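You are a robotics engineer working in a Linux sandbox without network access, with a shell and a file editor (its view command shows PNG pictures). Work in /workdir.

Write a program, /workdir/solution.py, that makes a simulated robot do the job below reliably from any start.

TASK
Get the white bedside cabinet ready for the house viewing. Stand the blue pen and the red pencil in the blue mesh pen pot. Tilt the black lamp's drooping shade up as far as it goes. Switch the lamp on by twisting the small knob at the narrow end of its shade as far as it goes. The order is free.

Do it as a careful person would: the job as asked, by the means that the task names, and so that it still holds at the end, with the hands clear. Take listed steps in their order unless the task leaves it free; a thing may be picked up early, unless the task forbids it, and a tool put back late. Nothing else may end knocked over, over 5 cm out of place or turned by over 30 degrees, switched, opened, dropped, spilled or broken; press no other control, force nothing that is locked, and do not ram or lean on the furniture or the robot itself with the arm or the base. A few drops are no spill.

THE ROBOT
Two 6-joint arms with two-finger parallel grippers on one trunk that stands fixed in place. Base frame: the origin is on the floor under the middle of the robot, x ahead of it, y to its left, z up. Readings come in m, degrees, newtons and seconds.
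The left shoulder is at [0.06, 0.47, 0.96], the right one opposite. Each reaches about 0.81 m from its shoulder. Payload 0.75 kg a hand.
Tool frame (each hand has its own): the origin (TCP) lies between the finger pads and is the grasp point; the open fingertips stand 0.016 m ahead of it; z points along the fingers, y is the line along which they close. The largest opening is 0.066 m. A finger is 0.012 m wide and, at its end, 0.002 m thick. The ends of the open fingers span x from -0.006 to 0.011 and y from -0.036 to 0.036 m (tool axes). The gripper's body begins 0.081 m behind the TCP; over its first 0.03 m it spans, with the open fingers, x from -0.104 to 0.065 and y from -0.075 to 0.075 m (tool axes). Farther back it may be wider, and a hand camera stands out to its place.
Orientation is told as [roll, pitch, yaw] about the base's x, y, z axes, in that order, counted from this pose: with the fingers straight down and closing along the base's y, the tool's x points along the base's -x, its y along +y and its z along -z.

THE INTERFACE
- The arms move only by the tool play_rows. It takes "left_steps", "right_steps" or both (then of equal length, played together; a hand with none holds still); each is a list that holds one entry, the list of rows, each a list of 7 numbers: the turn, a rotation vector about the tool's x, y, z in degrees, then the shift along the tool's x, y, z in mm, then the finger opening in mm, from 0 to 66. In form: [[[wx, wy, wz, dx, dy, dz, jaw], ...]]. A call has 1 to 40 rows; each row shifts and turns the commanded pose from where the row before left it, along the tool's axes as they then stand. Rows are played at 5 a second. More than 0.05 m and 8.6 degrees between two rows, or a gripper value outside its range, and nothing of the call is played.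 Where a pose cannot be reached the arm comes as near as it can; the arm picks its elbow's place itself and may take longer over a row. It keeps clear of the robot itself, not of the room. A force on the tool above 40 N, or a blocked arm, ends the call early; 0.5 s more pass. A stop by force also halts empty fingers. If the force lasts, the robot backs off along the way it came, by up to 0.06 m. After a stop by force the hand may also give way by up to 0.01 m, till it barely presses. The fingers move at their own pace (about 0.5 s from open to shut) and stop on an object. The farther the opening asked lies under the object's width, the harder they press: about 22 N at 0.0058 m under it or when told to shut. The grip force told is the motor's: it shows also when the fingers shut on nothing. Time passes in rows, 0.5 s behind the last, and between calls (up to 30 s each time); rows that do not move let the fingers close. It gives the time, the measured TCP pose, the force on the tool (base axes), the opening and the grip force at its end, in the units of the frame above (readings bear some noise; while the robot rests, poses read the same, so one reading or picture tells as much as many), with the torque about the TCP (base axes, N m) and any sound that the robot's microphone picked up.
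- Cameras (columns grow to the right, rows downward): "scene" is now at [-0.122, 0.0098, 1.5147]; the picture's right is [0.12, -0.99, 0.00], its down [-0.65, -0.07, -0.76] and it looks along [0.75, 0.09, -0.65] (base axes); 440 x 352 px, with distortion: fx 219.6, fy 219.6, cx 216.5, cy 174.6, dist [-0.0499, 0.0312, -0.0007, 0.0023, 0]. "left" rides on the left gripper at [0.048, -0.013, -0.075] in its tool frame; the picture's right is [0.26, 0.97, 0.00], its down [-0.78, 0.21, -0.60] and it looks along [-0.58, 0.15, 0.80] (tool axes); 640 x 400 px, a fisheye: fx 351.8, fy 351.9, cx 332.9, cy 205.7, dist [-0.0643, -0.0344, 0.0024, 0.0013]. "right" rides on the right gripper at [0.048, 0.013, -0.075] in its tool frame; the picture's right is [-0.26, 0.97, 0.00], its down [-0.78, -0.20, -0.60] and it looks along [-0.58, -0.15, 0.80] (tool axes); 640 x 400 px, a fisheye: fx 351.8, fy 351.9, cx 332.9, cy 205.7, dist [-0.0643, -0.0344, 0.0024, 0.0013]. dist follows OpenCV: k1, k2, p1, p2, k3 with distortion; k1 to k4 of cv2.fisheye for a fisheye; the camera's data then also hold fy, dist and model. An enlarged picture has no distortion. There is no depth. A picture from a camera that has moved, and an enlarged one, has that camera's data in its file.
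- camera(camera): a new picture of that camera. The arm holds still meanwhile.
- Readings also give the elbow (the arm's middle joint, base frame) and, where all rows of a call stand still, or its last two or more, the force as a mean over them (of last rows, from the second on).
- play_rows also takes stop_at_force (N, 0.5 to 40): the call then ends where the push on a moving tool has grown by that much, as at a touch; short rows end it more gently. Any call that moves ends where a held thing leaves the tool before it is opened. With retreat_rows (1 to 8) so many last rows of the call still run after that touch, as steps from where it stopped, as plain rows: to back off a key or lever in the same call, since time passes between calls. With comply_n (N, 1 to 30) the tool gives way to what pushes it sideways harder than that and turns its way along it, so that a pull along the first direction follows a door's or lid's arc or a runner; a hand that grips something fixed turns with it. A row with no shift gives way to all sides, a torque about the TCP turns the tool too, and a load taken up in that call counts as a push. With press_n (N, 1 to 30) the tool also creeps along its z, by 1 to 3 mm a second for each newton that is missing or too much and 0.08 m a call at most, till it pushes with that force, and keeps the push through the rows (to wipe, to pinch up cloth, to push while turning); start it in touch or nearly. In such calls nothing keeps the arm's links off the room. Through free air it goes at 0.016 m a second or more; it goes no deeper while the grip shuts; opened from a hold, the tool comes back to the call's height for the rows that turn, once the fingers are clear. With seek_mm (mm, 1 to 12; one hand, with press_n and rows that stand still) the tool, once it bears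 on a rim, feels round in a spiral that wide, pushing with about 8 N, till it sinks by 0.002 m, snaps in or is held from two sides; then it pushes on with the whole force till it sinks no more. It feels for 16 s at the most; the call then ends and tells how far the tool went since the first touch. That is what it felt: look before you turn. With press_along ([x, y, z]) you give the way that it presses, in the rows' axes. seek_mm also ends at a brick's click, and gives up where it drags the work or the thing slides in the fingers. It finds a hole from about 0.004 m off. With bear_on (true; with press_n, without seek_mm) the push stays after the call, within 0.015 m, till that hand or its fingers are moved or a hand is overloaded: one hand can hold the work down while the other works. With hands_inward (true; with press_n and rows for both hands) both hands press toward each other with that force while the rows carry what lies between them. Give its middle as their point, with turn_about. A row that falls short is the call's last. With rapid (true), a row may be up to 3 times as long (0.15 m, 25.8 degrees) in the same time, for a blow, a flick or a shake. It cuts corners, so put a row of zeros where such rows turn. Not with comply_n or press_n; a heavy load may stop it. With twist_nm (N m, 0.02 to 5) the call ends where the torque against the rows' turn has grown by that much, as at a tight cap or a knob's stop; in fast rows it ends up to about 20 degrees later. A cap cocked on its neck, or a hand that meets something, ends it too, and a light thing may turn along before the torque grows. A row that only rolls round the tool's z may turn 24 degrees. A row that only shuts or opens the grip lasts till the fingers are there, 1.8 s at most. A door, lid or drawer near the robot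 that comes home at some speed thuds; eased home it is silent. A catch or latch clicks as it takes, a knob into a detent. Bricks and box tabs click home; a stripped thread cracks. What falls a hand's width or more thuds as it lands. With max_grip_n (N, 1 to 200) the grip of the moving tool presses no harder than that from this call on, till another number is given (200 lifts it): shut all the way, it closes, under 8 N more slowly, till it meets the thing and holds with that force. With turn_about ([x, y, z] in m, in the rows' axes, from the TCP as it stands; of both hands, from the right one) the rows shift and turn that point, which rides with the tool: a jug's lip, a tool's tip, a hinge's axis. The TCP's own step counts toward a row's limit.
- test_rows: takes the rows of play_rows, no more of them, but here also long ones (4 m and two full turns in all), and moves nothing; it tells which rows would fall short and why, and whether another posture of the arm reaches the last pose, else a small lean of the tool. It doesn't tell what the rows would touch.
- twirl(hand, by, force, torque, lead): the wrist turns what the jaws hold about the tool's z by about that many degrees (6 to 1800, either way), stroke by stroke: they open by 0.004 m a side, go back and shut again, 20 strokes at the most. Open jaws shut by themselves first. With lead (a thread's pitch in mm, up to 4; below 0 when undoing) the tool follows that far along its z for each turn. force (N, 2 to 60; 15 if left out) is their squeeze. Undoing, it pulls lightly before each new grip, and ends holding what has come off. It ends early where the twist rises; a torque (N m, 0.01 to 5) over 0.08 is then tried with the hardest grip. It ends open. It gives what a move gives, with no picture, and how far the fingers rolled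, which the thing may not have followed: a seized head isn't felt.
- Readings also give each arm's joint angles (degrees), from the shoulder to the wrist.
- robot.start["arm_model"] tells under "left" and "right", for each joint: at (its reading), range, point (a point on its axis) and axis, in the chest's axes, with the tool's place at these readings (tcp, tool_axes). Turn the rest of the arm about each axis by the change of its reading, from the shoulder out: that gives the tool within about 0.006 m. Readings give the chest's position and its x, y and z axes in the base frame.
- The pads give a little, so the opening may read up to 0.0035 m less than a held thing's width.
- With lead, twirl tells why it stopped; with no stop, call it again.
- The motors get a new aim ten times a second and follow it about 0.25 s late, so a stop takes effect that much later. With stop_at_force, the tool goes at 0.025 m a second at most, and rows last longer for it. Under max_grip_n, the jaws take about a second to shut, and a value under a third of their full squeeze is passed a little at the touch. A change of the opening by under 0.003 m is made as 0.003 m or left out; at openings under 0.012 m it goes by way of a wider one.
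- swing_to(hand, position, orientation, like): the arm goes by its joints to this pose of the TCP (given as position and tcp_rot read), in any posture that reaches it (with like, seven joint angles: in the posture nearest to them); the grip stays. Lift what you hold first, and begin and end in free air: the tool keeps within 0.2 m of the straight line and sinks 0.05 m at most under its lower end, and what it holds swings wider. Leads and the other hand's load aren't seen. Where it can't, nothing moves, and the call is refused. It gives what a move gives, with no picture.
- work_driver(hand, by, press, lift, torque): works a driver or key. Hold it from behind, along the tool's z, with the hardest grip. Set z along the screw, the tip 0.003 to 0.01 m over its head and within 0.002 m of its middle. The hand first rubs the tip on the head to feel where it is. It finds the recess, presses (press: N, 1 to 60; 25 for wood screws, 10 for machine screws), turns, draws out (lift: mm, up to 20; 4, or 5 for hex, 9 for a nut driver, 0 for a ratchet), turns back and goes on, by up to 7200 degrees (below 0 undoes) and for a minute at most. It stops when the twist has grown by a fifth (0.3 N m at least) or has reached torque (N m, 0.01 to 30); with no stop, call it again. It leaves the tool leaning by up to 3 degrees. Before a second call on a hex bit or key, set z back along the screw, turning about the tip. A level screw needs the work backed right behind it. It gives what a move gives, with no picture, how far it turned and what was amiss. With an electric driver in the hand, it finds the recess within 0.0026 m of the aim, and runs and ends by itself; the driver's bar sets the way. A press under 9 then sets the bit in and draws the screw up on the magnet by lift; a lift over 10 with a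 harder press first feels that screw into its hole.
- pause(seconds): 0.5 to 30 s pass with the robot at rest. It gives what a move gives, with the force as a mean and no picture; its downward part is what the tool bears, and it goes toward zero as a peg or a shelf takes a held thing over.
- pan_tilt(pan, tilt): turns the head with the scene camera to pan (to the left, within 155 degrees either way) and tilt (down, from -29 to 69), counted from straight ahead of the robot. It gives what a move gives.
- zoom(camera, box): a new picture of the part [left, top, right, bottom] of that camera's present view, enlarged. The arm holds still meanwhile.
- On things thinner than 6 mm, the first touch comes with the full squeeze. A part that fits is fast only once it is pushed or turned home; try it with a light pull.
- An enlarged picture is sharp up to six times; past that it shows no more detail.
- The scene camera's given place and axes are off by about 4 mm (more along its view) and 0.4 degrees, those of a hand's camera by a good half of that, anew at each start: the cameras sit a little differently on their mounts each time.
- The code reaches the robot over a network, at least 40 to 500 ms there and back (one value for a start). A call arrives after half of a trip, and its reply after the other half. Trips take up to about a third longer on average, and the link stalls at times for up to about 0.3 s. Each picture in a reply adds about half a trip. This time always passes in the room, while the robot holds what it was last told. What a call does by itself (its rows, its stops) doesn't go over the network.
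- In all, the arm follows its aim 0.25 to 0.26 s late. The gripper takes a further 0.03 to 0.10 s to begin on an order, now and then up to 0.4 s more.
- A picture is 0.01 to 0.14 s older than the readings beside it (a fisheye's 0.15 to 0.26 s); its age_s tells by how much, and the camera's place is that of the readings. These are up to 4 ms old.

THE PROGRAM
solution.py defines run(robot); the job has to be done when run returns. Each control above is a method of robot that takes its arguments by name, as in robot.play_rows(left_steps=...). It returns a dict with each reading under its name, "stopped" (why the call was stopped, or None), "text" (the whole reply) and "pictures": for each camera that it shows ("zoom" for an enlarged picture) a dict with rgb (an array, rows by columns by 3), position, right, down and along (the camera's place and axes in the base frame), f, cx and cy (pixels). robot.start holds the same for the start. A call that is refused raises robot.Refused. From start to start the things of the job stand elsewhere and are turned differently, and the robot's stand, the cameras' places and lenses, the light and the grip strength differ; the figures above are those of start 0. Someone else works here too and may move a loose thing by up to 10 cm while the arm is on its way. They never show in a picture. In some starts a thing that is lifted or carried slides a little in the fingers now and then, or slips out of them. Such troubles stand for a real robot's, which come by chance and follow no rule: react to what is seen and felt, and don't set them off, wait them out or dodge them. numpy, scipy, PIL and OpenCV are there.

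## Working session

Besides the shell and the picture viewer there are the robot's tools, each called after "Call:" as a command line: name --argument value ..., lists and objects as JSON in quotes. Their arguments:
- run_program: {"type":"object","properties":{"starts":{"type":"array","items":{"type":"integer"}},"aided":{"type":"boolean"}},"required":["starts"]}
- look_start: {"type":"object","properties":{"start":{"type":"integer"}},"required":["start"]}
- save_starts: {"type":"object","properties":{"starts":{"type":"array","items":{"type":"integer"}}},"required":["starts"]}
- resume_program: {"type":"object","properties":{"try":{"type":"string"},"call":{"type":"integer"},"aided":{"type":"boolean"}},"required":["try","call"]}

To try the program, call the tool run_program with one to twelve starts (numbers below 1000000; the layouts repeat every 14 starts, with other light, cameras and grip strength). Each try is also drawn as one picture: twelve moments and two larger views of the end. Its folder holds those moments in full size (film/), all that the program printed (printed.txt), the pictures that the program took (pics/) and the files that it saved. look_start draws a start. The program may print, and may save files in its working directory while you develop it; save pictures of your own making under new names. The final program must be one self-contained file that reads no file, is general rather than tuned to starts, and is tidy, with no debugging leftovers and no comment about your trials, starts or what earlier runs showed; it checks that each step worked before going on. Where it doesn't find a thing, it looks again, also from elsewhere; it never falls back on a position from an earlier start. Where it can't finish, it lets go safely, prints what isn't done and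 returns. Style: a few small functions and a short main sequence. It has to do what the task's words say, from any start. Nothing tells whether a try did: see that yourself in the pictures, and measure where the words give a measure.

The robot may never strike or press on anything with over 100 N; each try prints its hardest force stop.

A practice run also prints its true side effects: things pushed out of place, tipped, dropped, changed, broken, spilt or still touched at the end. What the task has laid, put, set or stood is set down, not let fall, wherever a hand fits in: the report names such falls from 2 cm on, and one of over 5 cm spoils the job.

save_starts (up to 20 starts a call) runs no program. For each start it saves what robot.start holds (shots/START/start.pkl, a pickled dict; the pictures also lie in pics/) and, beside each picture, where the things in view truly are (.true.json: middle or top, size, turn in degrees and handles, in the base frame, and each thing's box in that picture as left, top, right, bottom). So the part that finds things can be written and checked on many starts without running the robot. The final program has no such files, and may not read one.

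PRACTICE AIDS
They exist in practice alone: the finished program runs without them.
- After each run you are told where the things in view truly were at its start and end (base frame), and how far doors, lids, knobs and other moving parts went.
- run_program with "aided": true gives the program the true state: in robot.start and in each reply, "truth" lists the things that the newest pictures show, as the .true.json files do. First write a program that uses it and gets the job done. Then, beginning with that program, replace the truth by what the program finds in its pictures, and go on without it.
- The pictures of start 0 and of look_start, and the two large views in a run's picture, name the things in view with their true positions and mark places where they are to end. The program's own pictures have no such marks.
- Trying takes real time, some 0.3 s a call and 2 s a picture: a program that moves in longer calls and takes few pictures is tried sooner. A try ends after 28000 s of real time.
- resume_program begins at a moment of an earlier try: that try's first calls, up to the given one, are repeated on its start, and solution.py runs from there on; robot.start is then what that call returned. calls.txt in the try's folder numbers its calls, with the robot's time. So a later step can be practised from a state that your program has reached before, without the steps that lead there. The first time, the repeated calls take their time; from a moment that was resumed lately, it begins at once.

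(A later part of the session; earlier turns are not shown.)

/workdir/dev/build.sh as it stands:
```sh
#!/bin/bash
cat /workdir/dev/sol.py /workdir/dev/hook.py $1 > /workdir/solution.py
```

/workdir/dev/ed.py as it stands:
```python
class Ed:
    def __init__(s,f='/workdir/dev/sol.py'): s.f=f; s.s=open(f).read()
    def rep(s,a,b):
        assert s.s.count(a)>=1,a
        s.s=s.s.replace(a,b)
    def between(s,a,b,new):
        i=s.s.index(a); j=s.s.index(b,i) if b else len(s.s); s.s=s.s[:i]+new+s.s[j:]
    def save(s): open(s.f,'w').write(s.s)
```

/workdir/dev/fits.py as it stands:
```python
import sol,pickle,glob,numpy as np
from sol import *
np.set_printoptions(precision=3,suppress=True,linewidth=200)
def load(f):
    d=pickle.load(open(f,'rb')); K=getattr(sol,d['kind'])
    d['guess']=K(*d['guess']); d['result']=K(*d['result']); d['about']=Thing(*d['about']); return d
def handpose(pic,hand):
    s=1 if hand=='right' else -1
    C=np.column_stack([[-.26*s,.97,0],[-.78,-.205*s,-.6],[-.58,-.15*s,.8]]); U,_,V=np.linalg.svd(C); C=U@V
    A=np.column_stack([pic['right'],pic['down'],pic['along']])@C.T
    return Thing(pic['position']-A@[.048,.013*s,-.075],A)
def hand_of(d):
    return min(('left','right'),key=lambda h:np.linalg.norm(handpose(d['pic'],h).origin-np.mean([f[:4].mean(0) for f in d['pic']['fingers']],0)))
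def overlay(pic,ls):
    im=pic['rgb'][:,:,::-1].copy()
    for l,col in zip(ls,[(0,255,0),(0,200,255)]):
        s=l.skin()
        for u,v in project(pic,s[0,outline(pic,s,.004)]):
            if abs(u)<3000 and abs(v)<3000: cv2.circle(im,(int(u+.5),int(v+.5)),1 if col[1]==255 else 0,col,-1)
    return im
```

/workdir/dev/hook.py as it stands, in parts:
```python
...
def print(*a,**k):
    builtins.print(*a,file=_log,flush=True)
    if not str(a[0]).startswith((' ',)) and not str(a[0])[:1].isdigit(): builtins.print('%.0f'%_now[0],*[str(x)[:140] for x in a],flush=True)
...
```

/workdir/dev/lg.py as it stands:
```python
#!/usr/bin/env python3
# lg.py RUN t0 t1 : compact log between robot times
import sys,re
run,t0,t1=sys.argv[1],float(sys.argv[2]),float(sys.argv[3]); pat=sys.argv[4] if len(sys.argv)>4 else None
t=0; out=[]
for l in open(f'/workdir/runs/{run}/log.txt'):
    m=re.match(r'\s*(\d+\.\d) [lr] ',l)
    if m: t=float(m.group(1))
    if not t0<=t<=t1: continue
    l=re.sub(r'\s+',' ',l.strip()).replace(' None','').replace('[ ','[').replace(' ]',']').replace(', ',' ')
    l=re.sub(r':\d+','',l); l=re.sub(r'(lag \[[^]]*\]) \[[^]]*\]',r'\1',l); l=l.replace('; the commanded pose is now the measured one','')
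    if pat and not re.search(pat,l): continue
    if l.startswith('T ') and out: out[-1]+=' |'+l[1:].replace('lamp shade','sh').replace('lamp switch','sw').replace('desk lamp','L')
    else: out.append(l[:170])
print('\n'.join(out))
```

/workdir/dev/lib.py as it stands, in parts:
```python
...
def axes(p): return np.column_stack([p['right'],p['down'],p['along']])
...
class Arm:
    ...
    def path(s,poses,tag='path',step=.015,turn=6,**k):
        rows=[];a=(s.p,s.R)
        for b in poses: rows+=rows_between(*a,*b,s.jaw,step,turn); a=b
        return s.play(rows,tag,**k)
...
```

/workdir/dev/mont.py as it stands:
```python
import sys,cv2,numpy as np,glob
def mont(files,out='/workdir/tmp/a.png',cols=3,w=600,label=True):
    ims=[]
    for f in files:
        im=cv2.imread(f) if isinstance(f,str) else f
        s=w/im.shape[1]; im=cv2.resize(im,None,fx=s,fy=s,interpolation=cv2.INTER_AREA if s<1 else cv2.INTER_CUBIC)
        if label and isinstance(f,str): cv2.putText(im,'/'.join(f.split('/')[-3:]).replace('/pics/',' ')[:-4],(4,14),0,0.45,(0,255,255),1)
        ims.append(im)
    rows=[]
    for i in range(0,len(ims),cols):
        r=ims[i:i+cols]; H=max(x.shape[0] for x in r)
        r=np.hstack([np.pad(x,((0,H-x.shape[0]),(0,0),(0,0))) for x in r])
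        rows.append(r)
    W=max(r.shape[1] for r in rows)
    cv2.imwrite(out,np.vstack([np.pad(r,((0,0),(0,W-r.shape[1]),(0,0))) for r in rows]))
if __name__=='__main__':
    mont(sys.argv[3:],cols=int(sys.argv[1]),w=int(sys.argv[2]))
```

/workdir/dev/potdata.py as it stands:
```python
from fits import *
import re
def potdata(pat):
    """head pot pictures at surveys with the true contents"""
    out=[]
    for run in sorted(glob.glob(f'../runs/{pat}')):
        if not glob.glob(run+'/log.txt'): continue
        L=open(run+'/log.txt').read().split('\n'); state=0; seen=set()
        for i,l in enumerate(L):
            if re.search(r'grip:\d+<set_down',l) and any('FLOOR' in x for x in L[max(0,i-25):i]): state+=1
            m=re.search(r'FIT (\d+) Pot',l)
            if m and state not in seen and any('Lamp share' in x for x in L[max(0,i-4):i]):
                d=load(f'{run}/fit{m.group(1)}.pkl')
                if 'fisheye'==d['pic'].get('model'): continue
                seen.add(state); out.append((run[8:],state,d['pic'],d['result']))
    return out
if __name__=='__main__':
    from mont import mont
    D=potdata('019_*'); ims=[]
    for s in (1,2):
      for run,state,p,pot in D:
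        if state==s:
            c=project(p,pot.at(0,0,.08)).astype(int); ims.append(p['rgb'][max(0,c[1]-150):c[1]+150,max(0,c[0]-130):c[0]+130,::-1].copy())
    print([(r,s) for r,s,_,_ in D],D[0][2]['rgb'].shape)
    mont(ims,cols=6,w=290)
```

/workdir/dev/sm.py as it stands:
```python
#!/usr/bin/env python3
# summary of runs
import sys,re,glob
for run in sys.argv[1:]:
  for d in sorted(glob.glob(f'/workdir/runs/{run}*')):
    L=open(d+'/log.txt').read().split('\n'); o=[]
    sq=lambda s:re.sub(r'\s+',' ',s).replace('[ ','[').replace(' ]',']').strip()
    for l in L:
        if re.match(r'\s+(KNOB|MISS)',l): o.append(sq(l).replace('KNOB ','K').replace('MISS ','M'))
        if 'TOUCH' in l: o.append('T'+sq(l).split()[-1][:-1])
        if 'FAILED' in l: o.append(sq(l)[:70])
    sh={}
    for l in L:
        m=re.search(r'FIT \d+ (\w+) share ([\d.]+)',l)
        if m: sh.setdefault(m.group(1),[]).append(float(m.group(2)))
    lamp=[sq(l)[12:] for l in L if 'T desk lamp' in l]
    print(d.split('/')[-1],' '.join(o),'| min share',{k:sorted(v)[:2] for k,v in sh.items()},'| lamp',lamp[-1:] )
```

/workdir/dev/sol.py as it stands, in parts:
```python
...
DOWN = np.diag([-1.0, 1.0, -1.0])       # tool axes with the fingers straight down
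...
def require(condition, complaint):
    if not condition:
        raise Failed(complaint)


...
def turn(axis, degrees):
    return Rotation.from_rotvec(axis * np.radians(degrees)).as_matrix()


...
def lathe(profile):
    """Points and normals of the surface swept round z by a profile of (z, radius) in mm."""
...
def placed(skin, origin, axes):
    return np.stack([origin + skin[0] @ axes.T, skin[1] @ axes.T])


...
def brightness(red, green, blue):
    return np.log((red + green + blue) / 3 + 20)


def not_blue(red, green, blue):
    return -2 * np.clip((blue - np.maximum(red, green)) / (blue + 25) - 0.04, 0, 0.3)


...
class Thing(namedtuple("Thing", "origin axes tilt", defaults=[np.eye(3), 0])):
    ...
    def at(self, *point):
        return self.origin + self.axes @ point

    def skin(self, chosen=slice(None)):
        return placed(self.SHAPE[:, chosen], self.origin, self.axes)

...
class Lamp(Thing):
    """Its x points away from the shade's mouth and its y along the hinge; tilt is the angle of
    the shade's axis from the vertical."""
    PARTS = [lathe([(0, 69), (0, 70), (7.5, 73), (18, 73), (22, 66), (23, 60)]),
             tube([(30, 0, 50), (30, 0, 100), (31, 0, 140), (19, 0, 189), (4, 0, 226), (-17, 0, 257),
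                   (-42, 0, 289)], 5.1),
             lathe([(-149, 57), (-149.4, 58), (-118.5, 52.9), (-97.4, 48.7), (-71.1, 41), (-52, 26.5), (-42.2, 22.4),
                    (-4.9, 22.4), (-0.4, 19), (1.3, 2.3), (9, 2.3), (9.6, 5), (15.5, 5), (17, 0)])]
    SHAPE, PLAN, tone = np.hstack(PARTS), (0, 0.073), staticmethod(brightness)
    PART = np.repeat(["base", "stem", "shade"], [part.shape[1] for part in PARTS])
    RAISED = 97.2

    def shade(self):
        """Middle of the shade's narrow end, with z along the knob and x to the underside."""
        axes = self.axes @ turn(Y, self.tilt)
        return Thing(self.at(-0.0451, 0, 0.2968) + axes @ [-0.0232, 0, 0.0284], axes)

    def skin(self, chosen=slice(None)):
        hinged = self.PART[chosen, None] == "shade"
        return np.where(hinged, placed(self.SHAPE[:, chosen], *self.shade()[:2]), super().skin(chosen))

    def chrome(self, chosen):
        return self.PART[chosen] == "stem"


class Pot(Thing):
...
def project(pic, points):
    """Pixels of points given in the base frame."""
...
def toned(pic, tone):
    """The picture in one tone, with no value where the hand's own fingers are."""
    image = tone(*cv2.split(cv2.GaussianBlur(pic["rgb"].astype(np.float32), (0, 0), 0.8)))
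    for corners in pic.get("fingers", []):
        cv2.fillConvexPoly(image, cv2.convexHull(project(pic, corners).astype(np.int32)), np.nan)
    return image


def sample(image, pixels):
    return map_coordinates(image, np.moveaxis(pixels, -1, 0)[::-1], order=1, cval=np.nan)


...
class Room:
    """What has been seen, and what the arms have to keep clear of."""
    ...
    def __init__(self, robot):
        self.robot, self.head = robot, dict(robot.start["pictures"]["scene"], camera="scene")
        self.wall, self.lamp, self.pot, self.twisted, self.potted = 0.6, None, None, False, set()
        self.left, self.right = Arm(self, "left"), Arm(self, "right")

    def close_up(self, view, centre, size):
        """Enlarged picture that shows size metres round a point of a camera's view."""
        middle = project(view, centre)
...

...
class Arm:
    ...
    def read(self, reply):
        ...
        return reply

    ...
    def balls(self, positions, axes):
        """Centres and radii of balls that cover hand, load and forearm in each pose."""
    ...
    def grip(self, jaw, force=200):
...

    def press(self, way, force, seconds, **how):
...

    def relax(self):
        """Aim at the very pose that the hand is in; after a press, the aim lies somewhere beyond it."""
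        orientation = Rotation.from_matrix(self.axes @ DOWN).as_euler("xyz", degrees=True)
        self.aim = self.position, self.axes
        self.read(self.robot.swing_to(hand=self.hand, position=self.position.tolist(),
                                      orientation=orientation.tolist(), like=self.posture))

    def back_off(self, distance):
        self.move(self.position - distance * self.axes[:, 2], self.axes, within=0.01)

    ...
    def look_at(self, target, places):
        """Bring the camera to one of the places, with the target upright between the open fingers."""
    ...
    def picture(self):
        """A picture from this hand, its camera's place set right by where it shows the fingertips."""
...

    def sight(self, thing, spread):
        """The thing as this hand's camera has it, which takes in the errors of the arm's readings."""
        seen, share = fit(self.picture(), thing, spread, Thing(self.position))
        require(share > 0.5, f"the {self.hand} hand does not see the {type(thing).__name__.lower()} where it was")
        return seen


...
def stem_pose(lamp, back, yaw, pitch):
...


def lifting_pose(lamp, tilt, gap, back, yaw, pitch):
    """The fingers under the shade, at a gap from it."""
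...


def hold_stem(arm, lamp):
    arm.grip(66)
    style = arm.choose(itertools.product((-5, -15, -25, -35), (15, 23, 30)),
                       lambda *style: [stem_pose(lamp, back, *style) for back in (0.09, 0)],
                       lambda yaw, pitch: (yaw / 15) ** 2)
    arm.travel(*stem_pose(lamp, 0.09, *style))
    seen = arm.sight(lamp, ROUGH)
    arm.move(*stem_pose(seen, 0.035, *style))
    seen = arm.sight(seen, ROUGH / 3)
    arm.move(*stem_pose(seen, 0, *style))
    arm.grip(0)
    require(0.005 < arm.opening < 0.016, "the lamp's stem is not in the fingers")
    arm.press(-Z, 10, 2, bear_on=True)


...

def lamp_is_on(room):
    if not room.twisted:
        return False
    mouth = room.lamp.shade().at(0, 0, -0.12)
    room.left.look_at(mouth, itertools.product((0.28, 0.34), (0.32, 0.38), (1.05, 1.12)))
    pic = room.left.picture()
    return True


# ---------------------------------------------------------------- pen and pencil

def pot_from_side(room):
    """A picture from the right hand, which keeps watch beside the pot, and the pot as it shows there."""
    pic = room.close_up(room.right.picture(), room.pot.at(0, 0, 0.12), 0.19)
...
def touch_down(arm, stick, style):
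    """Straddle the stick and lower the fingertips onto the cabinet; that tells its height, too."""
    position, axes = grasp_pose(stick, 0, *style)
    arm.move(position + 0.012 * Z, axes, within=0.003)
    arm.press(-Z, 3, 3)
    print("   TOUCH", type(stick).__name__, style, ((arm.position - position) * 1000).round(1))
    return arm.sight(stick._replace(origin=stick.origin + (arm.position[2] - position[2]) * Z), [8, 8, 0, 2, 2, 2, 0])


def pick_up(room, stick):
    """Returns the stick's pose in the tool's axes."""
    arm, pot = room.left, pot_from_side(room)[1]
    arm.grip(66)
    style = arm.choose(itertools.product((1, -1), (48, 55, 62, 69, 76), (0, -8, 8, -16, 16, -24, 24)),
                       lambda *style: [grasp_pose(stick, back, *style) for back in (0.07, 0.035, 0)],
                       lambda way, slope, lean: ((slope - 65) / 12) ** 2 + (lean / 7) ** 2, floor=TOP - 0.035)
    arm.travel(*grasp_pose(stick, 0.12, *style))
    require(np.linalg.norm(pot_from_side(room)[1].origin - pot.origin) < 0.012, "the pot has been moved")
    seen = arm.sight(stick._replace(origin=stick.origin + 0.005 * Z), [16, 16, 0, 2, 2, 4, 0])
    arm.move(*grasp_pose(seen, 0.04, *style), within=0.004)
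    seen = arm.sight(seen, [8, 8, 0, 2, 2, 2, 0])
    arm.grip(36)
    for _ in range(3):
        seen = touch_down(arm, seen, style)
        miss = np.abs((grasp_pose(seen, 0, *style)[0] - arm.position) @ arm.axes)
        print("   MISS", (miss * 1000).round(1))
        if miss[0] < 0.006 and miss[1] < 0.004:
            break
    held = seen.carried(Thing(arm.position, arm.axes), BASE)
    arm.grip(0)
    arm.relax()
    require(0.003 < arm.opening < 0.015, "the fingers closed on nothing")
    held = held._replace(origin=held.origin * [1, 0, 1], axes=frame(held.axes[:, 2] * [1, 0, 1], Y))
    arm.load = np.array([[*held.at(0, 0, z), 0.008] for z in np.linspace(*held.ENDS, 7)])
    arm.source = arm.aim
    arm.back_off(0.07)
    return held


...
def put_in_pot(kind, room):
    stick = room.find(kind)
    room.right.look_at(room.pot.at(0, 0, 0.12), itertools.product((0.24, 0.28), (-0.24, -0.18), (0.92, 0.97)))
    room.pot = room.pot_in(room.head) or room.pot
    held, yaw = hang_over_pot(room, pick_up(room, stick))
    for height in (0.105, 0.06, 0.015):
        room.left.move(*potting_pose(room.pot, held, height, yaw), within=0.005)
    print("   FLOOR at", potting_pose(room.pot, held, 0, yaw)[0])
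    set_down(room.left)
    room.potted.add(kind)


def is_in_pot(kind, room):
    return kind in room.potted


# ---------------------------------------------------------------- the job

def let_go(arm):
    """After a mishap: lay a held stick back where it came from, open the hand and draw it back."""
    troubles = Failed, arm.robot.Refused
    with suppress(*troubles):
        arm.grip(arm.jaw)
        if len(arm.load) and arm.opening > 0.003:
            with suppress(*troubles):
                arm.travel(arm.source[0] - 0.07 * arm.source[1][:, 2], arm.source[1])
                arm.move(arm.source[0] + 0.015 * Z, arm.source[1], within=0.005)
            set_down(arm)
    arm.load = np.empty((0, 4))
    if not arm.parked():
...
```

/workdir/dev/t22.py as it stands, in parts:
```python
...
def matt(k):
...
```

```bash
cd /workdir/dev; cat > t24.py <<'EOF'
from potdata import *
D=potdata('01[79]_*')
def bars(pic,pot,half=.012,R=.036,w=.0015):
    mid=np.mgrid[-.03:.031:.002,-.03:.031:.002,:1].reshape(3,-1).T
    strip=np.mgrid[-half:half+.0001:.001,-w:w+.0001:w,:1].reshape(3,-1).T
    P=np.vstack([mid[:,None]+strip@turn(Z,a).T for a in range(0,180,8)])
    P=P[np.linalg.norm(P,axis=2).max(1)<R]
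    return project(pic,pot.at(0,0,Pot.HEIGHT)+P)
for run,state,p,pot in D:
    o=[]
    for half,R in ((.012,.034),(.009,.034),(.009,.031)):
        px=bars(p,pot,half,R); red=sample(toned(p,not_red),px); ok=(red<-.15).mean(1)<.05
        c=sample(toned(p,lambda r,g,b:b-r),px)
        s=c.reshape(len(px),-1,3).std(1).mean(1); s2=c.std(1)
        o+=['%.2f %.2f |'%(s[ok].min()/np.median(s),s2[ok].min()/np.median(s2))]
    print(run,state,*o,'red %.2f'%(red<-.15).mean(1).max())
EOF
python3 t24.py | sort -k2,2 -s
```

```text
017_start0 0 0.57 0.56 | 0.44 0.45 | 0.45 0.45 | red 0.00
017_start3 0 0.50 0.53 | 0.41 0.46 | 0.42 0.46 | red 0.00
017_start5 0 0.52 0.55 | 0.38 0.45 | 0.44 0.45 | red 0.00
019_start0 0 0.57 0.56 | 0.44 0.44 | 0.45 0.45 | red 0.00
019_start1 0 0.50 0.55 | 0.42 0.47 | 0.42 0.47 | red 0.00
019_start10 0 0.46 0.49 | 0.36 0.40 | 0.41 0.40 | red 0.00
019_start2 0 0.47 0.48 | 0.24 0.38 | 0.41 0.44 | red 0.00
019_start3 0 0.50 0.53 | 0.41 0.46 | 0.42 0.46 | red 0.00
019_start7 0 0.02 0.02 | 0.02 0.02 | 0.03 0.04 | red 0.00
017_start0 1 0.02 0.04 | 0.02 0.04 | 0.02 0.04 | red 0.00
017_start3 1 0.20 0.29 | 0.17 0.24 | 0.17 0.29 | red 0.00
017_start5 1 0.03 0.05 | 0.02 0.05 | 0.03 0.05 | red 0.00
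019_start0 1 0.02 0.06 | 0.02 0.06 | 0.02 0.06 | red 0.00
019_start1 1 0.05 0.05 | 0.04 0.04 | 0.04 0.05 | red 0.00
019_start10 1 0.10 0.16 | 0.07 0.14 | 0.08 0.14 | red 0.00
019_start2 1 0.07 0.12 | 0.04 0.10 | 0.06 0.10 | red 0.00
019_start3 1 0.08 0.11 | 0.05 0.06 | 0.06 0.06 | red 0.00
019_start7 1 0.03 0.05 | 0.02 0.05 | 0.02 0.05 | red 0.00
017_start0 2 0.02 0.03 | 0.02 0.03 | 0.02 0.04 | red 1.00
017_start3 2 0.21 0.41 | 0.13 0.28 | 0.18 0.34 | red 0.82
017_start5 2 0.02 0.06 | 0.01 0.04 | 0.02 0.04 | red 1.00
019_start0 2 0.02 0.04 | 0.02 0.03 | 0.02 0.03 | red 1.00
019_start1 2 0.05 0.06 | 0.04 0.05 | 0.08 0.11 | red 0.98
019_start10 2 0.12 0.15 | 0.05 0.09 | 0.13 0.17 | red 0.84
019_start2 2 0.04 0.08 | 0.04 0.07 | 0.05 0.08 | red 1.00
019_start3 2 0.10 0.10 | 0.04 0.07 | 0.07 0.14 | red 0.70
019_start7 2 0.03 0.06 | 0.02 0.05 | 0.03 0.05 | red 1.00
```

```bash
cd /workdir/dev; cat > /tmp/e.py <<'EOF'
import sys; sys.path.insert(0,'/workdir/dev')
from ed import Ed
e=Ed()
e.rep('''def not_blue(red''','''def matt(*colours):
    """Brightness without the highlights on glossy paint."""
    return cv2.morphologyEx(brightness(*colours), cv2.MORPH_OPEN, cv2.getStructuringElement(cv2.MORPH_ELLIPSE, (9, 9)))


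def not_blue(red''')
e.rep("(0, 0.073), staticmethod(brightness)","(0, 0.073), staticmethod(matt)")
e.between("def lamp_is_on(","# ---------------------------------------------------------------- pen and",'''def lamp_is_on(room):
    """Lit, the inside of the shade is the brightest thing in the room."""
    if not room.twisted:
        return False
    shade = room.lamp.shade()
    room.left.look_at(shade.at(0, 0, -0.12), itertools.product((0.28, 0.34), (0.32, 0.38), (1.05, 1.12)))
    pic, mouth = room.left.picture(), placed(lathe([(-149, 0), (-149, 58)]), *shade[:2])[0]
    grey = pic["rgb"].mean(2)
    print("   LIT", np.nanpercentile(sample(grey, project(pic, mouth)), 75) / np.percentile(grey, 99.5))
    return np.nanpercentile(sample(grey, project(pic, mouth)), 75) > 0.93 * np.percentile(grey, 99.5)


''')
e.between("def is_in_pot(","# ---------------------------------------------------------------- the job",'''def is_in_pot(kind, room):
    """In the pot's mouth the pencil shows as a red bar, and the pen as an even one before the mottled mesh."""
    if kind not in room.lifted:
        return False
    middles = np.mgrid[-30:31:2, -30:31:2, :1].reshape(3, -1, 1, 1).T.reshape(-1, 1, 1, 3)
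    bar = np.moveaxis(np.mgrid[-12:13, -1.5:2:1.5, :1][..., 0], 0, -1)
    bars = np.vstack([middles + bar @ turn(Z, yaw) for yaw in range(0, 180, 8)]) / 1000
    bars = bars[np.linalg.norm(bars, axis=-1).max((1, 2)) < Pot.RADIUS - 0.006]
    pic = room.close_up(room.head, room.pot.at(0, 0, Pot.HEIGHT / 2), 0.12)
    pixels = project(pic, room.pot.at(0, 0, Pot.HEIGHT) + bars)
    red = (sample(toned(pic, not_red), pixels) < -0.15).mean((1, 2))
    mottle = sample(toned(pic, lambda red, green, blue: blue - red), pixels).std(1).mean(1)
    print("   INPOT", kind.__name__, red.max().round(2), (mottle[red < 0.05].min() / np.median(mottle)).round(2))
    return red.max() > 0.25 if kind is Pencil else mottle[red < 0.05].min() < np.median(mottle) / 3


''')
e.rep("self.potted =","self.lifted =")
e.rep("    room.potted.add(kind)\n","")
e.rep("    arm.source = arm.aim\n","    arm.source = arm.position, arm.axes\n    room.lifted.add(type(stick))\n")
e.between("    def relax(","    def back_off(",'''    def relax(self):
        """Stop pressing: aim at the very pose that the hand is in, but for its sag."""
        orientation = Rotation.from_matrix(self.axes @ DOWN).as_euler("xyz", degrees=True)
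        self.aim = self.position + 0.008 * Z, self.axes
        self.read(self.robot.swing_to(hand=self.hand, position=self.aim[0].tolist(),
                                      orientation=orientation.tolist(), like=self.posture))

''')
e.rep('''    def sight(self, thing, spread):''','''    def sight(self, thing, spread, leeway=0.1):''')
e.rep('''        require(share > 0.5, f"the {self.hand} hand does not see the {type(thing).__name__.lower()} where it was")
''','''        require(share > 0.45 and np.linalg.norm(seen.origin - thing.origin) < leeway,
                f"the {self.hand} hand does not see the {type(thing).__name__.lower()} where it was")
''')
e.rep("    arm.press(-Z, 3, 3)\n","    arm.press(-Z, 3, 3)\n    arm.relax()\n")
e.rep("    return arm.sight(stick._replace(origin=stick.origin + (arm.position[2] - position[2]) * Z), [8, 8, 0, 2, 2, 2, 0])",
"    stick = stick._replace(origin=stick.origin + (arm.position[2] - position[2]) * Z)\n    return arm.sight(stick, [8, 8, 0, 2, 2, 2, 0], leeway=0.02)")
e.rep("    seen = arm.sight(seen, [8, 8, 0, 2, 2, 2, 0])","    seen = arm.sight(seen, [8, 8, 0, 2, 2, 2, 0], leeway=0.02)")
e.rep("    arm.grip(0)\n    arm.relax()\n    require(0.003","    arm.grip(0)\n    require(0.003")
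e.save()
EOF
python3 /tmp/e.py; cat > t25.py <<'EOF'
from fits import *
class R: 
    start=pickle.load(open('../shots/0/start.pkl','rb'))
room=Room(R); lamp=Lamp(np.array([.461,-.095,.72]),turn(Z,-82),34.2); room.lamp=lamp
r,l=room.right,room.left; r.position,r.axes=stem_pose(lamp,0,-15,23); r.jaw=9; l.jaw=0
cr,rr=r.balls(r.position[None],r.axes[None])
for style in ((-10,10),(-10,0),(0,10),(-20,10),(-10,20)):
  for tilt,gap in ((34.2,.025),(34.2,0),(65,0),(97,0)):
    p,a=lifting_pose(lamp,tilt,gap,0,*style); c,ra=l.balls(p[None],a[None]); L=lamp._replace(tilt=tilt)
    D=np.linalg.norm(c[0][:,None]-L.skin()[0],axis=2); d=D.min(1)-ra; o=(np.linalg.norm(c[0][:,None]-cr[0],axis=2)-rr).min(1)-ra
    print(style,tilt,gap,'lamp',(d*1000).round()[:13].astype(int),L.PART[D.argmin(1)][[0,1,2,6,7,9]],'other %.0f'%(o.min()*1000))
EOF
python3 t25.py
```

```text
(-10, 10) 34.2 0.025 lamp [26 14 10 29 22 22 17 63 27 58 24 23 59] ['shade' 'shade' 'shade' 'shade' 'shade' 'shade'] other 65
(-10, 10) 34.2 0 lamp [ 1 -8 -9  5 -2  3 12 49 16 42 23 30 53] ['shade' 'shade' 'shade' 'shade' 'shade' 'shade'] other 90
(-10, 10) 65 0 lamp [ 2 -7 -7  4 -3  2 22 44 16 46 20 27 53] ['shade' 'shade' 'shade' 'shade' 'shade' 'shade'] other 141
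(-10, 10) 97 0 lamp [ 2 -6 -4  3 -4  1 32 38 17 51 16 21 54] ['shade' 'shade' 'shade' 'shade' 'shade' 'shade'] other 166
(-10, 0) 34.2 0.025 lamp [24 17 16 28 24 28 28 72 36 66 35 36 68] ['shade' 'shade' 'shade' 'shade' 'shade' 'shade'] other 63
(-10, 0) 34.2 0 lamp [ 0 -7 -4  3  0  8 21 56 22 48 31 39 59] ['shade' 'shade' 'shade' 'shade' 'shade' 'shade'] other 87
(-10, 0) 65 0 lamp [ 1 -5 -1  2 -1  8 30 52 24 53 28 35 61] ['shade' 'shade' 'shade' 'shade' 'shade' 'shade'] other 135
(-10, 0) 97 0 lamp [ 1 -3  3  1 -2  8 39 47 27 59 26 31 64] ['shade' 'shade' 'shade' 'shade' 'shade' 'shade'] other 167
(0, 10) 34.2 0.025 lamp [25 16 16 28 23 26 23 65 35 67 30 27 69] ['shade' 'shade' 'shade' 'shade' 'stem' 'shade'] other 64
(0, 10) 34.2 0 lamp [ 0 -8 -3  4 -1  7 15 51 23 50 27 33 62] ['shade' 'shade' 'shade' 'shade' 'shade' 'shade'] other 89
(0, 10) 65 0 lamp [ 1 -7 -3  3 -2  4 22 43 22 53 24 30 60] ['shade' 'shade' 'shade' 'shade' 'shade' 'shade'] other 127
(0, 10) 97 0 lamp [ 2 -5 -1  3 -4  1 29 35 21 54 21 26 59] ['shade' 'shade' 'shade' 'shade' 'shade' 'shade'] other 147
(-20, 10) 34.2 0.025 lamp [27 13  4 30 20 17 17 59 17 51 16 18 48] ['shade' 'shade' 'shade' 'shade' 'shade' 'shade'] other 65
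(-20, 10) 34.2 0 lamp [  3  -8 -15   5  -4  -2  15  46   7  35  17  27  43] ['shade' 'shade' 'shade' 'shade' 'shade' 'shade'] other 89
(-20, 10) 65 0 lamp [  3  -9 -12   4  -4  -1  27  43   9  41  13  23  46] ['shade' 'shade' 'shade' 'shade' 'shade' 'shade'] other 140
(-20, 10) 97 0 lamp [ 3 -7 -7  3 -5 -1 37 40 13 47 12 18 50] ['shade' 'shade' 'shade' 'shade' 'shade' 'shade'] other 184
(-10, 20) 34.2 0.025 lamp [27 12  3 30 20 16  5 54 18 50 11 11 50] ['shade' 'shade' 'shade' 'shade' 'shade' 'shade'] other 64
(-10, 20) 34.2 0 lamp [  3  -7 -15   6  -4  -3   3  41  10  36  14  22  47] ['shade' 'shade' 'shade' 'shade' 'shade' 'shade'] other 89
(-10, 20) 65 0 lamp [  3  -8 -13   5  -6  -5  14  35   8  39  11  20  44] ['shade' 'shade' 'shade' 'shade' 'shade' 'shade'] other 140
(-10, 20) 97 0 lamp [  4  -8 -11   4  -7  -6  26  30   7  42   7  14  43] ['shade' 'shade' 'shade' 'shade' 'shade' 'shade'] other 164
```

```bash
cd /workdir/dev; ./build.sh none.py; sed -i 's/(KNOB|MISS)/(KNOB|MISS|INPOT|LIT)/; s/o.append(sq(l).replace/o.append(sq(l)[:26].replace/' sm.py; python3 -c "import ast;ast.parse(open('/workdir/solution.py').read())"
```

```text
(no output)
```

Call:
run_program --starts '[4,6,8,9,11,12,13,5]' --aided true

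```text
start 4: the program ran to its end; ended at 391 s after 296 calls; force stops 0; side effects: none; picture: runs/020_start4/film.png
truly, at the start (base frame, m): pen middle [0.316, 0.212, 0.725], turned -139.0 degrees; pen pot middle [0.544, 0.207, 0.769], turned -84.0 degrees; pencil middle [0.354, 0.067, 0.724], turned 19.0 degrees; lamp shade middle [0.447, -0.001, 0.986], turned to -28.0 degrees (shut -30.0, open 35.0); lamp switch middle [0.454, -0.053, 1.063], turned to -0.0 degrees (shut 0.0, open 90.0); desk lamp middle [0.46, -0.095, 0.871], turned -82.0 degrees
truly, at the end (base frame, m): pen middle [0.547, 0.202, 0.783], turned 139.0 degrees; pen pot middle [0.544, 0.207, 0.769], turned -84.0 degrees; pencil middle [0.561, 0.203, 0.795], turned 137.0 degrees; lamp shade middle [0.467, -0.001, 1.047], turned to 34.6 degrees (shut -30.0, open 35.0)
truly, parts that move: lamp shade turns from -30 (shut) to 35 (open) degrees: -28 at the start, -28.3 to 35 on the way, 34.6 at the end; lamp switch turns from 0 (shut) to 90 (open) degrees: -0 at the start, -0 to 90 on the way, 88.9 at the end; cabinet left door turns from 0 (shut) to 105 (open) degrees: 0 at the start, 0 to 0 on the way, 0 at the end; tide pools book cover turns from 0 (shut) to 180 (open) degrees: -0 at the start, -0 to -0 on the way, -0 at the end; cabinet right door turns from 0 (shut) to 105 (open) degrees: 0 at the start, 0 to 0 on the way, 0 at the end
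390 All done.

start 6: the program ran to its end; ended at 375 s after 280 calls; force stops 0; side effects: none; picture: runs/020_start6/film.png
truly, at the start (base frame, m): pen middle [0.332, 0.113, 0.725], turned -26.0 degrees; pen pot middle [0.374, 0.268, 0.769], turned 60.0 degrees; pencil middle [0.506, 0.122, 0.724], turned -3.0 degrees; lamp shade middle [0.447, -0.001, 0.986], turned to -28.0 degrees (shut -30.0, open 35.0); lamp switch middle [0.454, -0.053, 1.063], turned to -0.0 degrees (shut 0.0, open 90.0); desk lamp middle [0.46, -0.095, 0.871], turned -82.0 degrees
truly, at the end (base frame, m): pen middle [0.376, 0.265, 0.783], turned 116.0 degrees; pen pot middle [0.373, 0.268, 0.769], turned 60.0 degrees; pencil middle [0.387, 0.258, 0.796], turned 116.0 degrees; lamp shade middle [0.463, 0.002, 1.047], turned to 34.5 degrees (shut -30.0, open 35.0)
truly, parts that move: lamp shade turns from -30 (shut) to 35 (open) degrees: -28 at the start, -28.3 to 35 on the way, 34.5 at the end; lamp switch turns from 0 (shut) to 90 (open) degrees: -0 at the start, -0 to 90 on the way, 88.9 at the end; cabinet left door turns from 0 (shut) to 105 (open) degrees: 0 at the start, 0 to 0 on the way, 0 at the end; tide pools book cover turns from 0 (shut) to 180 (open) degrees: -0 at the start, -0 to -0 on the way, -0 at the end; cabinet right door turns from 0 (shut) to 105 (open) degrees: 0 at the start, 0 to 0 on the way, 0 at the end
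375 All done.

start 8: the program ran to its end; ended at 416 s after 310 calls; force stops 0; side effects: none; picture: runs/020_start8/film.png
truly, at the start (base frame, m): pen middle [0.403, 0.232, 0.725], turned -26.0 degrees; pen pot middle [0.536, 0.256, 0.769], turned -15.0 degrees; pencil middle [0.582, 0.065, 0.724], turned 157.0 degrees; lamp shade middle [0.497, -0.001, 0.986], turned to -28.0 degrees (shut -30.0, open 35.0); lamp switch middle [0.504, -0.053, 1.063], turned to -0.0 degrees (shut 0.0, open 90.0)
truly, at the end (base frame, m): pen middle [0.536, 0.251, 0.782], turned 102.0 degrees; pen pot middle [0.536, 0.256, 0.769], turned -15.0 degrees; pencil middle [0.549, 0.242, 0.797], turned -82.0 degrees; lamp shade middle [0.516, 0.002, 1.047], turned to 34.7 degrees (shut -30.0, open 35.0)
truly, parts that move: lamp shade turns from -30 (shut) to 35 (open) degrees: -28 at the start, -28.3 to 35 on the way, 34.7 at the end; lamp switch turns from 0 (shut) to 90 (open) degrees: -0 at the start, -0 to 90 on the way, 89.2 at the end; tide pools book cover turns from 0 (shut) to 180 (open) degrees: -0 at the start, -0 to -0 on the way, -0 at the end; cabinet left door turns from 0 (shut) to 105 (open) degrees: 0 at the start, 0 to 0 on the way, 0 at the end; cabinet right door turns from 0 (shut) to 105 (open) degrees: 0 at the start, 0 to 0 on the way, 0 at the end
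416 All done.

start 9: the program ran to its end; ended at 419 s after 266 calls; force stops 0; side effects: none; picture: runs/020_start9/film.png
truly, at the start (base frame, m): pen middle [0.479, 0.152, 0.725], turned -19.0 degrees; pen pot middle [0.349, 0.292, 0.769], turned 41.0 degrees; pencil middle [0.334, 0.059, 0.724], turned 75.0 degrees; lamp shade middle [0.447, -0.001, 0.986], turned to -28.0 degrees (shut -30.0, open 35.0); lamp switch middle [0.454, -0.053, 1.063], turned to -0.0 degrees (shut 0.0, open 90.0); desk lamp middle [0.46, -0.095, 0.871], turned -82.0 degrees
truly, at the end (base frame, m): pen middle [0.343, 0.285, 0.782], turned 107.0 degrees; pen pot middle [0.346, 0.293, 0.769], turned 42.0 degrees; pencil middle [0.36, 0.278, 0.798], turned -85.0 degrees; lamp shade middle [0.467, 0.004, 1.047], turned to 34.5 degrees (shut -30.0, open 35.0)
truly, parts that move: lamp shade turns from -30 (shut) to 35 (open) degrees: -28 at the start, -28.3 to 35 on the way, 34.5 at the end; lamp switch turns from 0 (shut) to 90 (open) degrees: -0 at the start, -0 to 90 on the way, 89.1 at the end; cabinet left door turns from 0 (shut) to 105 (open) degrees: 0 at the start, 0 to 0 on the way, 0 at the end; tide pools book cover turns from 0 (shut) to 180 (open) degrees: -0 at the start, -0 to -0 on the way, -0 at the end; cabinet right door turns from 0 (shut) to 105 (open) degrees: 0 at the start, 0 to 0 on the way, 0 at the end
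419 All done.

start 11: the program ran to its end; ended at 551 s after 297 calls; force stops 0; side effects: none; picture: runs/020_start11/film.png
truly, at the start (base frame, m): pen middle [0.309, 0.067, 0.725], turned 94.0 degrees; pen pot middle [0.396, 0.275, 0.769], turned 31.0 degrees; pencil middle [0.467, 0.096, 0.724], turned -66.0 degrees; lamp shade middle [0.447, -0.001, 0.986], turned to -28.0 degrees (shut -30.0, open 35.0); lamp switch middle [0.454, -0.053, 1.063], turned to -0.0 degrees (shut 0.0, open 90.0); desk lamp middle [0.46, -0.095, 0.871], turned -82.0 degrees
truly, at the end (base frame, m): pen middle [0.395, 0.27, 0.784], turned -65.0 degrees; pen pot middle [0.396, 0.275, 0.769], turned 31.0 degrees; pencil middle [0.408, 0.264, 0.795], turned 114.0 degrees; lamp shade middle [0.465, 0.003, 1.047], turned to 34.7 degrees (shut -30.0, open 35.0)
truly, parts that move: lamp shade turns from -30 (shut) to 35 (open) degrees: -28 at the start, -28.4 to 35 on the way, 34.7 at the end; lamp switch turns from 0 (shut) to 90 (open) degrees: -0 at the start, -0 to 90 on the way, 89.2 at the end; cabinet left door turns from 0 (shut) to 105 (open) degrees: 0 at the start, 0 to 0 on the way, 0 at the end; tide pools book cover turns from 0 (shut) to 180 (open) degrees: -0 at the start, -0 to -0 on the way, -0 at the end; cabinet right door turns from 0 (shut) to 105 (open) degrees: 0 at the start, 0 to 0 on the way, 0 at the end
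551 All done.

start 12: the program ran to its end; ended at 393 s after 290 calls; force stops 0; side effects: none; picture: runs/020_start12/film.png
truly, at the start (base frame, m): pen middle [0.389, 0.158, 0.725], turned 89.0 degrees; pen pot middle [0.562, 0.271, 0.769], turned -159.0 degrees; pencil middle [0.335, 0.039, 0.724], turned 161.0 degrees; lamp shade middle [0.447, -0.001, 0.986], turned to -28.0 degrees (shut -30.0, open 35.0); lamp switch middle [0.454, -0.053, 1.063], turned to -0.0 degrees (shut 0.0, open 90.0); desk lamp middle [0.46, -0.095, 0.871], turned -82.0 degrees
truly, at the end (base frame, m): pen middle [0.566, 0.262, 0.784], turned -1.0 degrees; pen pot middle [0.56, 0.271, 0.769], turned -159.0 degrees; pencil middle [0.589, 0.274, 0.806], turned -30.0 degrees; lamp shade middle [0.464, 0.003, 1.047], turned to 34.8 degrees (shut -30.0, open 35.0)
truly, parts that move: lamp shade turns from -30 (shut) to 35 (open) degrees: -28 at the start, -28.3 to 35 on the way, 34.8 at the end; lamp switch turns from 0 (shut) to 90 (open) degrees: -0 at the start, -0 to 90 on the way, 89.1 at the end; cabinet left door turns from 0 (shut) to 105 (open) degrees: 0 at the start, 0 to 0 on the way, 0 at the end; tide pools book cover turns from 0 (shut) to 180 (open) degrees: -0 at the start, -0 to -0 on the way, -0 at the end; cabinet right door turns from 0 (shut) to 105 (open) degrees: 0 at the start, 0 to 0 on the way, 0 at the end
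393 All done.

start 13: the program ran to its end; ended at 582 s after 398 calls; force stops 0; side effects: none; picture: runs/020_start13/film.png
truly, at the start (base frame, m): pen middle [0.421, 0.257, 0.725], turned -130.0 degrees; pen pot middle [0.547, 0.213, 0.769], turned 128.0 degrees; pencil middle [0.333, 0.079, 0.724], turned 23.0 degrees; lamp shade middle [0.447, -0.001, 0.986], turned to -28.0 degrees (shut -30.0, open 35.0); lamp switch middle [0.454, -0.053, 1.063], turned to -0.0 degrees (shut 0.0, open 90.0); desk lamp middle [0.46, -0.095, 0.871], turned -82.0 degrees
truly, at the end (base frame, m): pen middle [0.556, 0.197, 0.79], turned -47.0 degrees; pen pot middle [0.546, 0.214, 0.769], turned 128.0 degrees; pencil middle [0.562, 0.205, 0.797], turned -57.0 degrees; lamp shade middle [0.467, 0.002, 1.047], turned to 34.3 degrees (shut -30.0, open 35.0)
truly, parts that move: lamp shade turns from -30 (shut) to 35 (open) degrees: -28 at the start, -28.3 to 35 on the way, 34.3 at the end; lamp switch turns from 0 (shut) to 90 (open) degrees: -0 at the start, -0 to 90 on the way, 89 at the end; cabinet left door turns from 0 (shut) to 105 (open) degrees: 0 at the start, 0 to 0 on the way, 0 at the end; tide pools book cover turns from 0 (shut) to 180 (open) degrees: -0 at the start, -0 to -0 on the way, -0 at the end; cabinet right door turns from 0 (shut) to 105 (open) degrees: 0 at the start, 0 to 0 on the way, 0 at the end
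150 standing the pen in the pot: the fingers closed on nothing
324 standing the pen in the pot: the pen was not found
582 All done.

start 5: the program ran to its end; ended at 543 s after 292 calls; force stops 0; side effects: none; picture: runs/020_start5/film.png
truly, at the start (base frame, m): pen middle [0.34, 0.121, 0.725], turned 119.0 degrees; pen pot middle [0.408, 0.267, 0.769], turned 179.0 degrees; pencil middle [0.557, 0.085, 0.724], turned 108.0 degrees; lamp shade middle [0.447, -0.001, 0.986], turned to -28.0 degrees (shut -30.0, open 35.0); lamp switch middle [0.454, -0.053, 1.063], turned to -0.0 degrees (shut 0.0, open 90.0); desk lamp middle [0.46, -0.095, 0.871], turned -82.0 degrees
truly, at the end (base frame, m): pen middle [0.407, 0.259, 0.784], turned -51.0 degrees; pen pot middle [0.408, 0.267, 0.769], turned 180.0 degrees; pencil middle [0.43, 0.256, 0.8], turned -80.0 degrees; lamp shade middle [0.469, 0.002, 1.047], turned to 34.7 degrees (shut -30.0, open 35.0)
truly, parts that move: lamp shade turns from -30 (shut) to 35 (open) degrees: -28 at the start, -28.4 to 35 on the way, 34.7 at the end; lamp switch turns from 0 (shut) to 90 (open) degrees: -0 at the start, -0 to 90 on the way, 89 at the end; tide pools book cover turns from 0 (shut) to 180 (open) degrees: -0 at the start, -0 to -0 on the way, -0 at the end; cabinet left door turns from 0 (shut) to 105 (open) degrees: 0 at the start, 0 to 0 on the way, 0 at the end; cabinet right door turns from 0 (shut) to 105 (open) degrees: 0 at the start, 0 to 0 on the way, 0 at the end
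542 All done.
```

```bash
cd /workdir/dev; cp sol.py sol_v3.py; python3 sm.py 020 | sed 's/INPOT //g'; python3 lg.py 020_start13 128 152 | cut -c1-210; python3 potdata.py >/dev/null; python3 - <<'EOF'
from potdata import *
from mont import mont
D=potdata('020_*'); ims=[]
for s in (1,2):
  for run,state,p,pot in D:
    if state==s:
        c=project(p,pot.at(0,0,.08)).astype(int); im=p['rgb'][max(0,c[1]-150):c[1]+150,max(0,c[0]-130):c[0]+130,::-1].copy(); cv2.putText(im,run,(4,14),0,.5,(0,255,255)); ims.append(im)
mont(ims,cols=8,w=220)
EOF
```

```text
020_start11 T1.7 M[0.5 0.8 0.2] Pen 0.0 0.05 T0.3 M[4.8 1.6 1.2] Pencil 1.0 0.05 K[0.1 -0.1 0.] K[0.7 -1.8 -0.3] K[0.6 -1. -0.4] LIT 0.9995319431504739 Pen 1.0 0.05 Pencil 1.0 0.05 LIT 0.9928223261837674 | min share {'Lamp': [0.68, 0.78], 'Pot': [0.74, 0.77], 'Pen': [0.58, 0.58], 'Pencil': [0.82, 0.91]} | lamp ['[0.467, -0.092, 0.871] None -89.0 0']
020_start12 T2.9 M[1.3 0.7 0.6] Pen 0.0 0.03 T-3.3 M[0.2 0.1 0.] Pencil 1.0 0.02 K[-1.7 -0.2 0.1] K[-0.8 0.7 0.5] K[-1.1 0.6 -0.4] LIT 0.9955856960645739 Pen 1.0 0.02 Pencil 1.0 0.02 LIT 0.9963442938623632 | min share {'Lamp': [0.79, 0.8], 'Pot': [0.83, 0.86], 'Pen': [0.56, 0.58], 'Pencil': [0.8, 0.8]} | lamp ['[0.468, -0.092, 0.871] None -88.0 0']
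020_start13 T2.9 M[3.1 4.2 1.4] T3.3 M[6.6 1.2 3.] T4.3 M[2.5 3.7 1.] FAILED: the fingers closed on nothing T2.4 M[0.2 3.1 0.1] Pen 0.0 0.35 Pen 0.0 0.32 T3. M[2.4 6. 1.6] T0.7 M[1.5 6. 1.2] T0.2 M[3.3 6.8 2.] Pencil 0.79 0.21 K[-0.6 -0.7 -0.3] K[0.3 -1.3 -0.1] LIT 0.9997621294499097 Pen 0.77 0.17 Pencil 0.79 0.16 LIT 0.9996695879696812 | min share {'Lamp': [0.8, 0.8], 'Pot': [0.7, 0.82], 'Pen': [0.0, 0.15], 'Pencil': [0.75, 0.78]} | lamp ['[0.469, -0.093, 0.871] None -88.0 0']
020_start4 T2.8 M[8.9 0.8 4.8] T4.8 M[2.1 0. 1.2] Pen 0.0 0.05 T0.1 M[0.1 1.1 0.3] Pencil 1.0 0.06 K[-0.6 0.5 0.3] K[1. -1.3 0.1] LIT 0.9997416631605406 Pen 1.0 0.05 Pencil 1.0 0.05 LIT 0.999713060661258 | min share {'Lamp': [0.75, 0.78], 'Pot': [0.73, 0.74], 'Pen': [0.66, 0.74], 'Pencil': [0.68, 0.87]} | lamp ['[0.467, -0.096, 0.871] None -90.0 0']
020_start5 T1.1 M[1.8 0.7 0.4] Pen 0.0 0.04 T5.8 M[6.5 3.7 4.2] T0.1 M[6. 5.4 3.7] T0.5 M[7.6 6.2 4.7] Pencil 1.0 0.04 K[-0.2 0.1 0.2] K[-1.4 0.1 -0.] LIT 0.9993631097602126 Pen 1.0 0.03 Pencil 1.0 0.03 LIT 0.9992855802875988 | min share {'Lamp': [0.81, 0.85], 'Pot': [0.77, 0.77], 'Pen': [0.66, 0.68], 'Pencil': [0.82, 0.83]} | lamp ['[0.469, -0.094, 0.871] None -90.0 0']
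020_start6 T-1.6 M[0.2 0.4 0.1] Pen 0.0 0.08 T1.1 M[6.1 4.1 2.9] T0.2 M[4.2 3.8 1.9] Pencil 0.76 0.16 K[-1.1 1. -0.8] K[-0.3 -0.8 -0.6] LIT 0.9975692361382048 Pen 0.8 0.13 Pencil 0.8 0.12 LIT 0.9995262019613417 | min share {'Lamp': [0.8, 0.86], 'Pot': [0.79, 0.8], 'Pen': [0.78, 0.79], 'Pencil': [0.82, 0.82]} | lamp ['[0.467, -0.094, 0.871] None -88.0 0']
020_start8 T-2.1 M[0.1 0.1 0.] Pen 0.0 0.11 T2.5 M[5.7 0. 3.] Pencil 0.8 0.13 K[-3.9 -1.1 1.9] K[1.5 0.1 -1.2] K[1. -3.1 -0.2] K[-0.1 -0. 0.4] LIT 1.0 Pen 0.79 0.11 Pencil 0.79 0.11 LIT 0.9989812752201584 | min share {'Lamp': [0.79, 0.81], 'Pot': [0.6, 0.78], 'Pen': [0.71, 0.75], 'Pencil': [0.8, 0.81]} | lamp ['[0.517, -0.094, 0.871] None -90.0 0']
020_start9 T-0.2 M[3.1 2. 1.] Pen 0.0 0.24 T-0.6 M[0.8 0.1 0.3] Pencil 1.0 0.19 K[-0. -0.1 -0.7] K[0.1 -0.4 0.1] LIT 0.9934467125028557 Pen 1.0 0.18 Pencil 1.0 0.19 LIT 0.9942446518420626 | min share {'Lamp': [0.77, 0.8], 'Pot': [0.77, 0.78], 'Pen': [0.75, 0.76], 'Pencil': [0.83, 0.83]} | lamp ['[0.468, -0.091, 0.871] None -89.0 0']
130.6 l press<touch_down [0.3956 0.229 0.7389] lag [2.6 -0.9 9.4] F [-5.7 4.1 9.5] o 0.0354 q [47 39 103 -34 48 125]
131.5 l relax<touch_down [0.3949 0.2296 0.7392] lag [0.7 -0.6 7.7] F [5.8 -4.7 -2.6] o 0.0367 q [47 39 103 -33 49 124]
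TOUCH Pen (-1 62 0) [-3.3 1.5 2.9]
FIT 16 Pen share 0.88 at [0.4405 0.2831 0.7241] moved mm [1.7 1.7 -0.9] rot [-0.8 0.3 0.3] z [-0.6 -0.797 0.067]
MISS [3.1 4.2 1.4]
133.1 l move<touch_down [0.3937 0.2308 0.7394] lag [6.6 -1.1 11.8] F [5.2 -11.1 -4.9] o 0.036 q [47 39 103 -32 49 123]
134.4 l move<touch_down [0.3994 0.2338 0.7447] lag [7.5 -5.1 18.3] F [8.7 -9.9 -9.4] o 0.036 q [46 38 103 -32 49 122]
135.4 l move<touch_down [0.4018 0.2316 0.7509] lag [6.1 -7. 18.6] F [8.2 -7.9 -9.1] o 0.036 q [46 37 103 -32 49 123]
139.1 l press<touch_down [0.4051 0.2278 0.7425] lag [2.8 -3.2 27.] F [-6.7 6.2 6.7] o 0.036 q [46 38 103 -34 47 125]
140.0 l relax<touch_down [0.4036 0.2294 0.7425] lag [1.5 -1.6 8.] F [4.7 -4.3 -1.9] o 0.036 q [46 38 103 -33 47 124]
TOUCH Pen (-1 62 0) [3.3 -0.3 3.3]
FIT 17 Pen share 0.85 at [0.4374 0.278 0.7261] moved mm [-3.1 -5.1 -1.3] rot [-1.1 0.4 0.9] z [-0.586 -0.806 0.087]
MISS [6.6 1.2 3.]
141.6 l move<touch_down [0.3928 0.2313 0.7424] lag [5.5 -7. 12.1] F [-4.2 5.7 -3.4] o 0.036 q [46 38 102 -30 50 122]
142.9 l move<touch_down [0.3958 0.2271 0.7474] lag [8. -9.8 19.2] F [-1.1 2.8 -9.0] o 0.036 q [46 38 102 -30 50 122]
144.0 l move<touch_down [0.3982 0.2237 0.7541] lag [8.1 -9.2 19.7] F [0.3 1.5 -9.2] o 0.036 q [47 37 102 -30 50 122]
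147.7 l press<touch_down [0.4027 0.2175 0.747] lag [3.6 -3. 26.8] F [-9.5 9.5 6.8] o 0.036 q [47 38 101 -32 48 124]
148.5 l relax<touch_down [0.4008 0.2193 0.7468] lag [1.9 -1.8 8.2] F [4.1 -3.4 -2.2] o 0.036 q [47 38 101 -31 48 123]
TOUCH Pen (-1 62 0) [2.5 -5. 4.3]
FIT 18 Pen share 0.91 at [0.4345 0.2732 0.7288] moved mm [-2.9 -4.9 -1.5] rot [-1.6 -0.3 0.8] z [-0.576 -0.811 0.107]
MISS [2.5 3.7 1.]
150.2 l grip<pick_up [0.4006 0.2194 0.7477] lag [2.1 -1.9 7.3] F [1.1 -1.5 -0.7] o 0.0 q [47 38 102 -31 48 123] | pen [0.424 0.255 0.726] -124.0 35
FAILED: the fingers closed on nothing
standing the pen in the pot: the fingers closed on nothing
151.0 l grip<let_go [0.4005 0.2195 0.7477] lag [2.2 -2. 7.3] F [0.7 -1.0 -1.2] o 0.0 q [47 38 102 -31 48 123]
151.9 l relax<let_go [0.3984 0.2209 0.7477] lag [2.1 -1.4 8.] F [3.8 -3.8 -2.3] o 0.0 q [47 38 102 -30 49 123] | pen [0.422 0.256 0.726] -124.0 17
```

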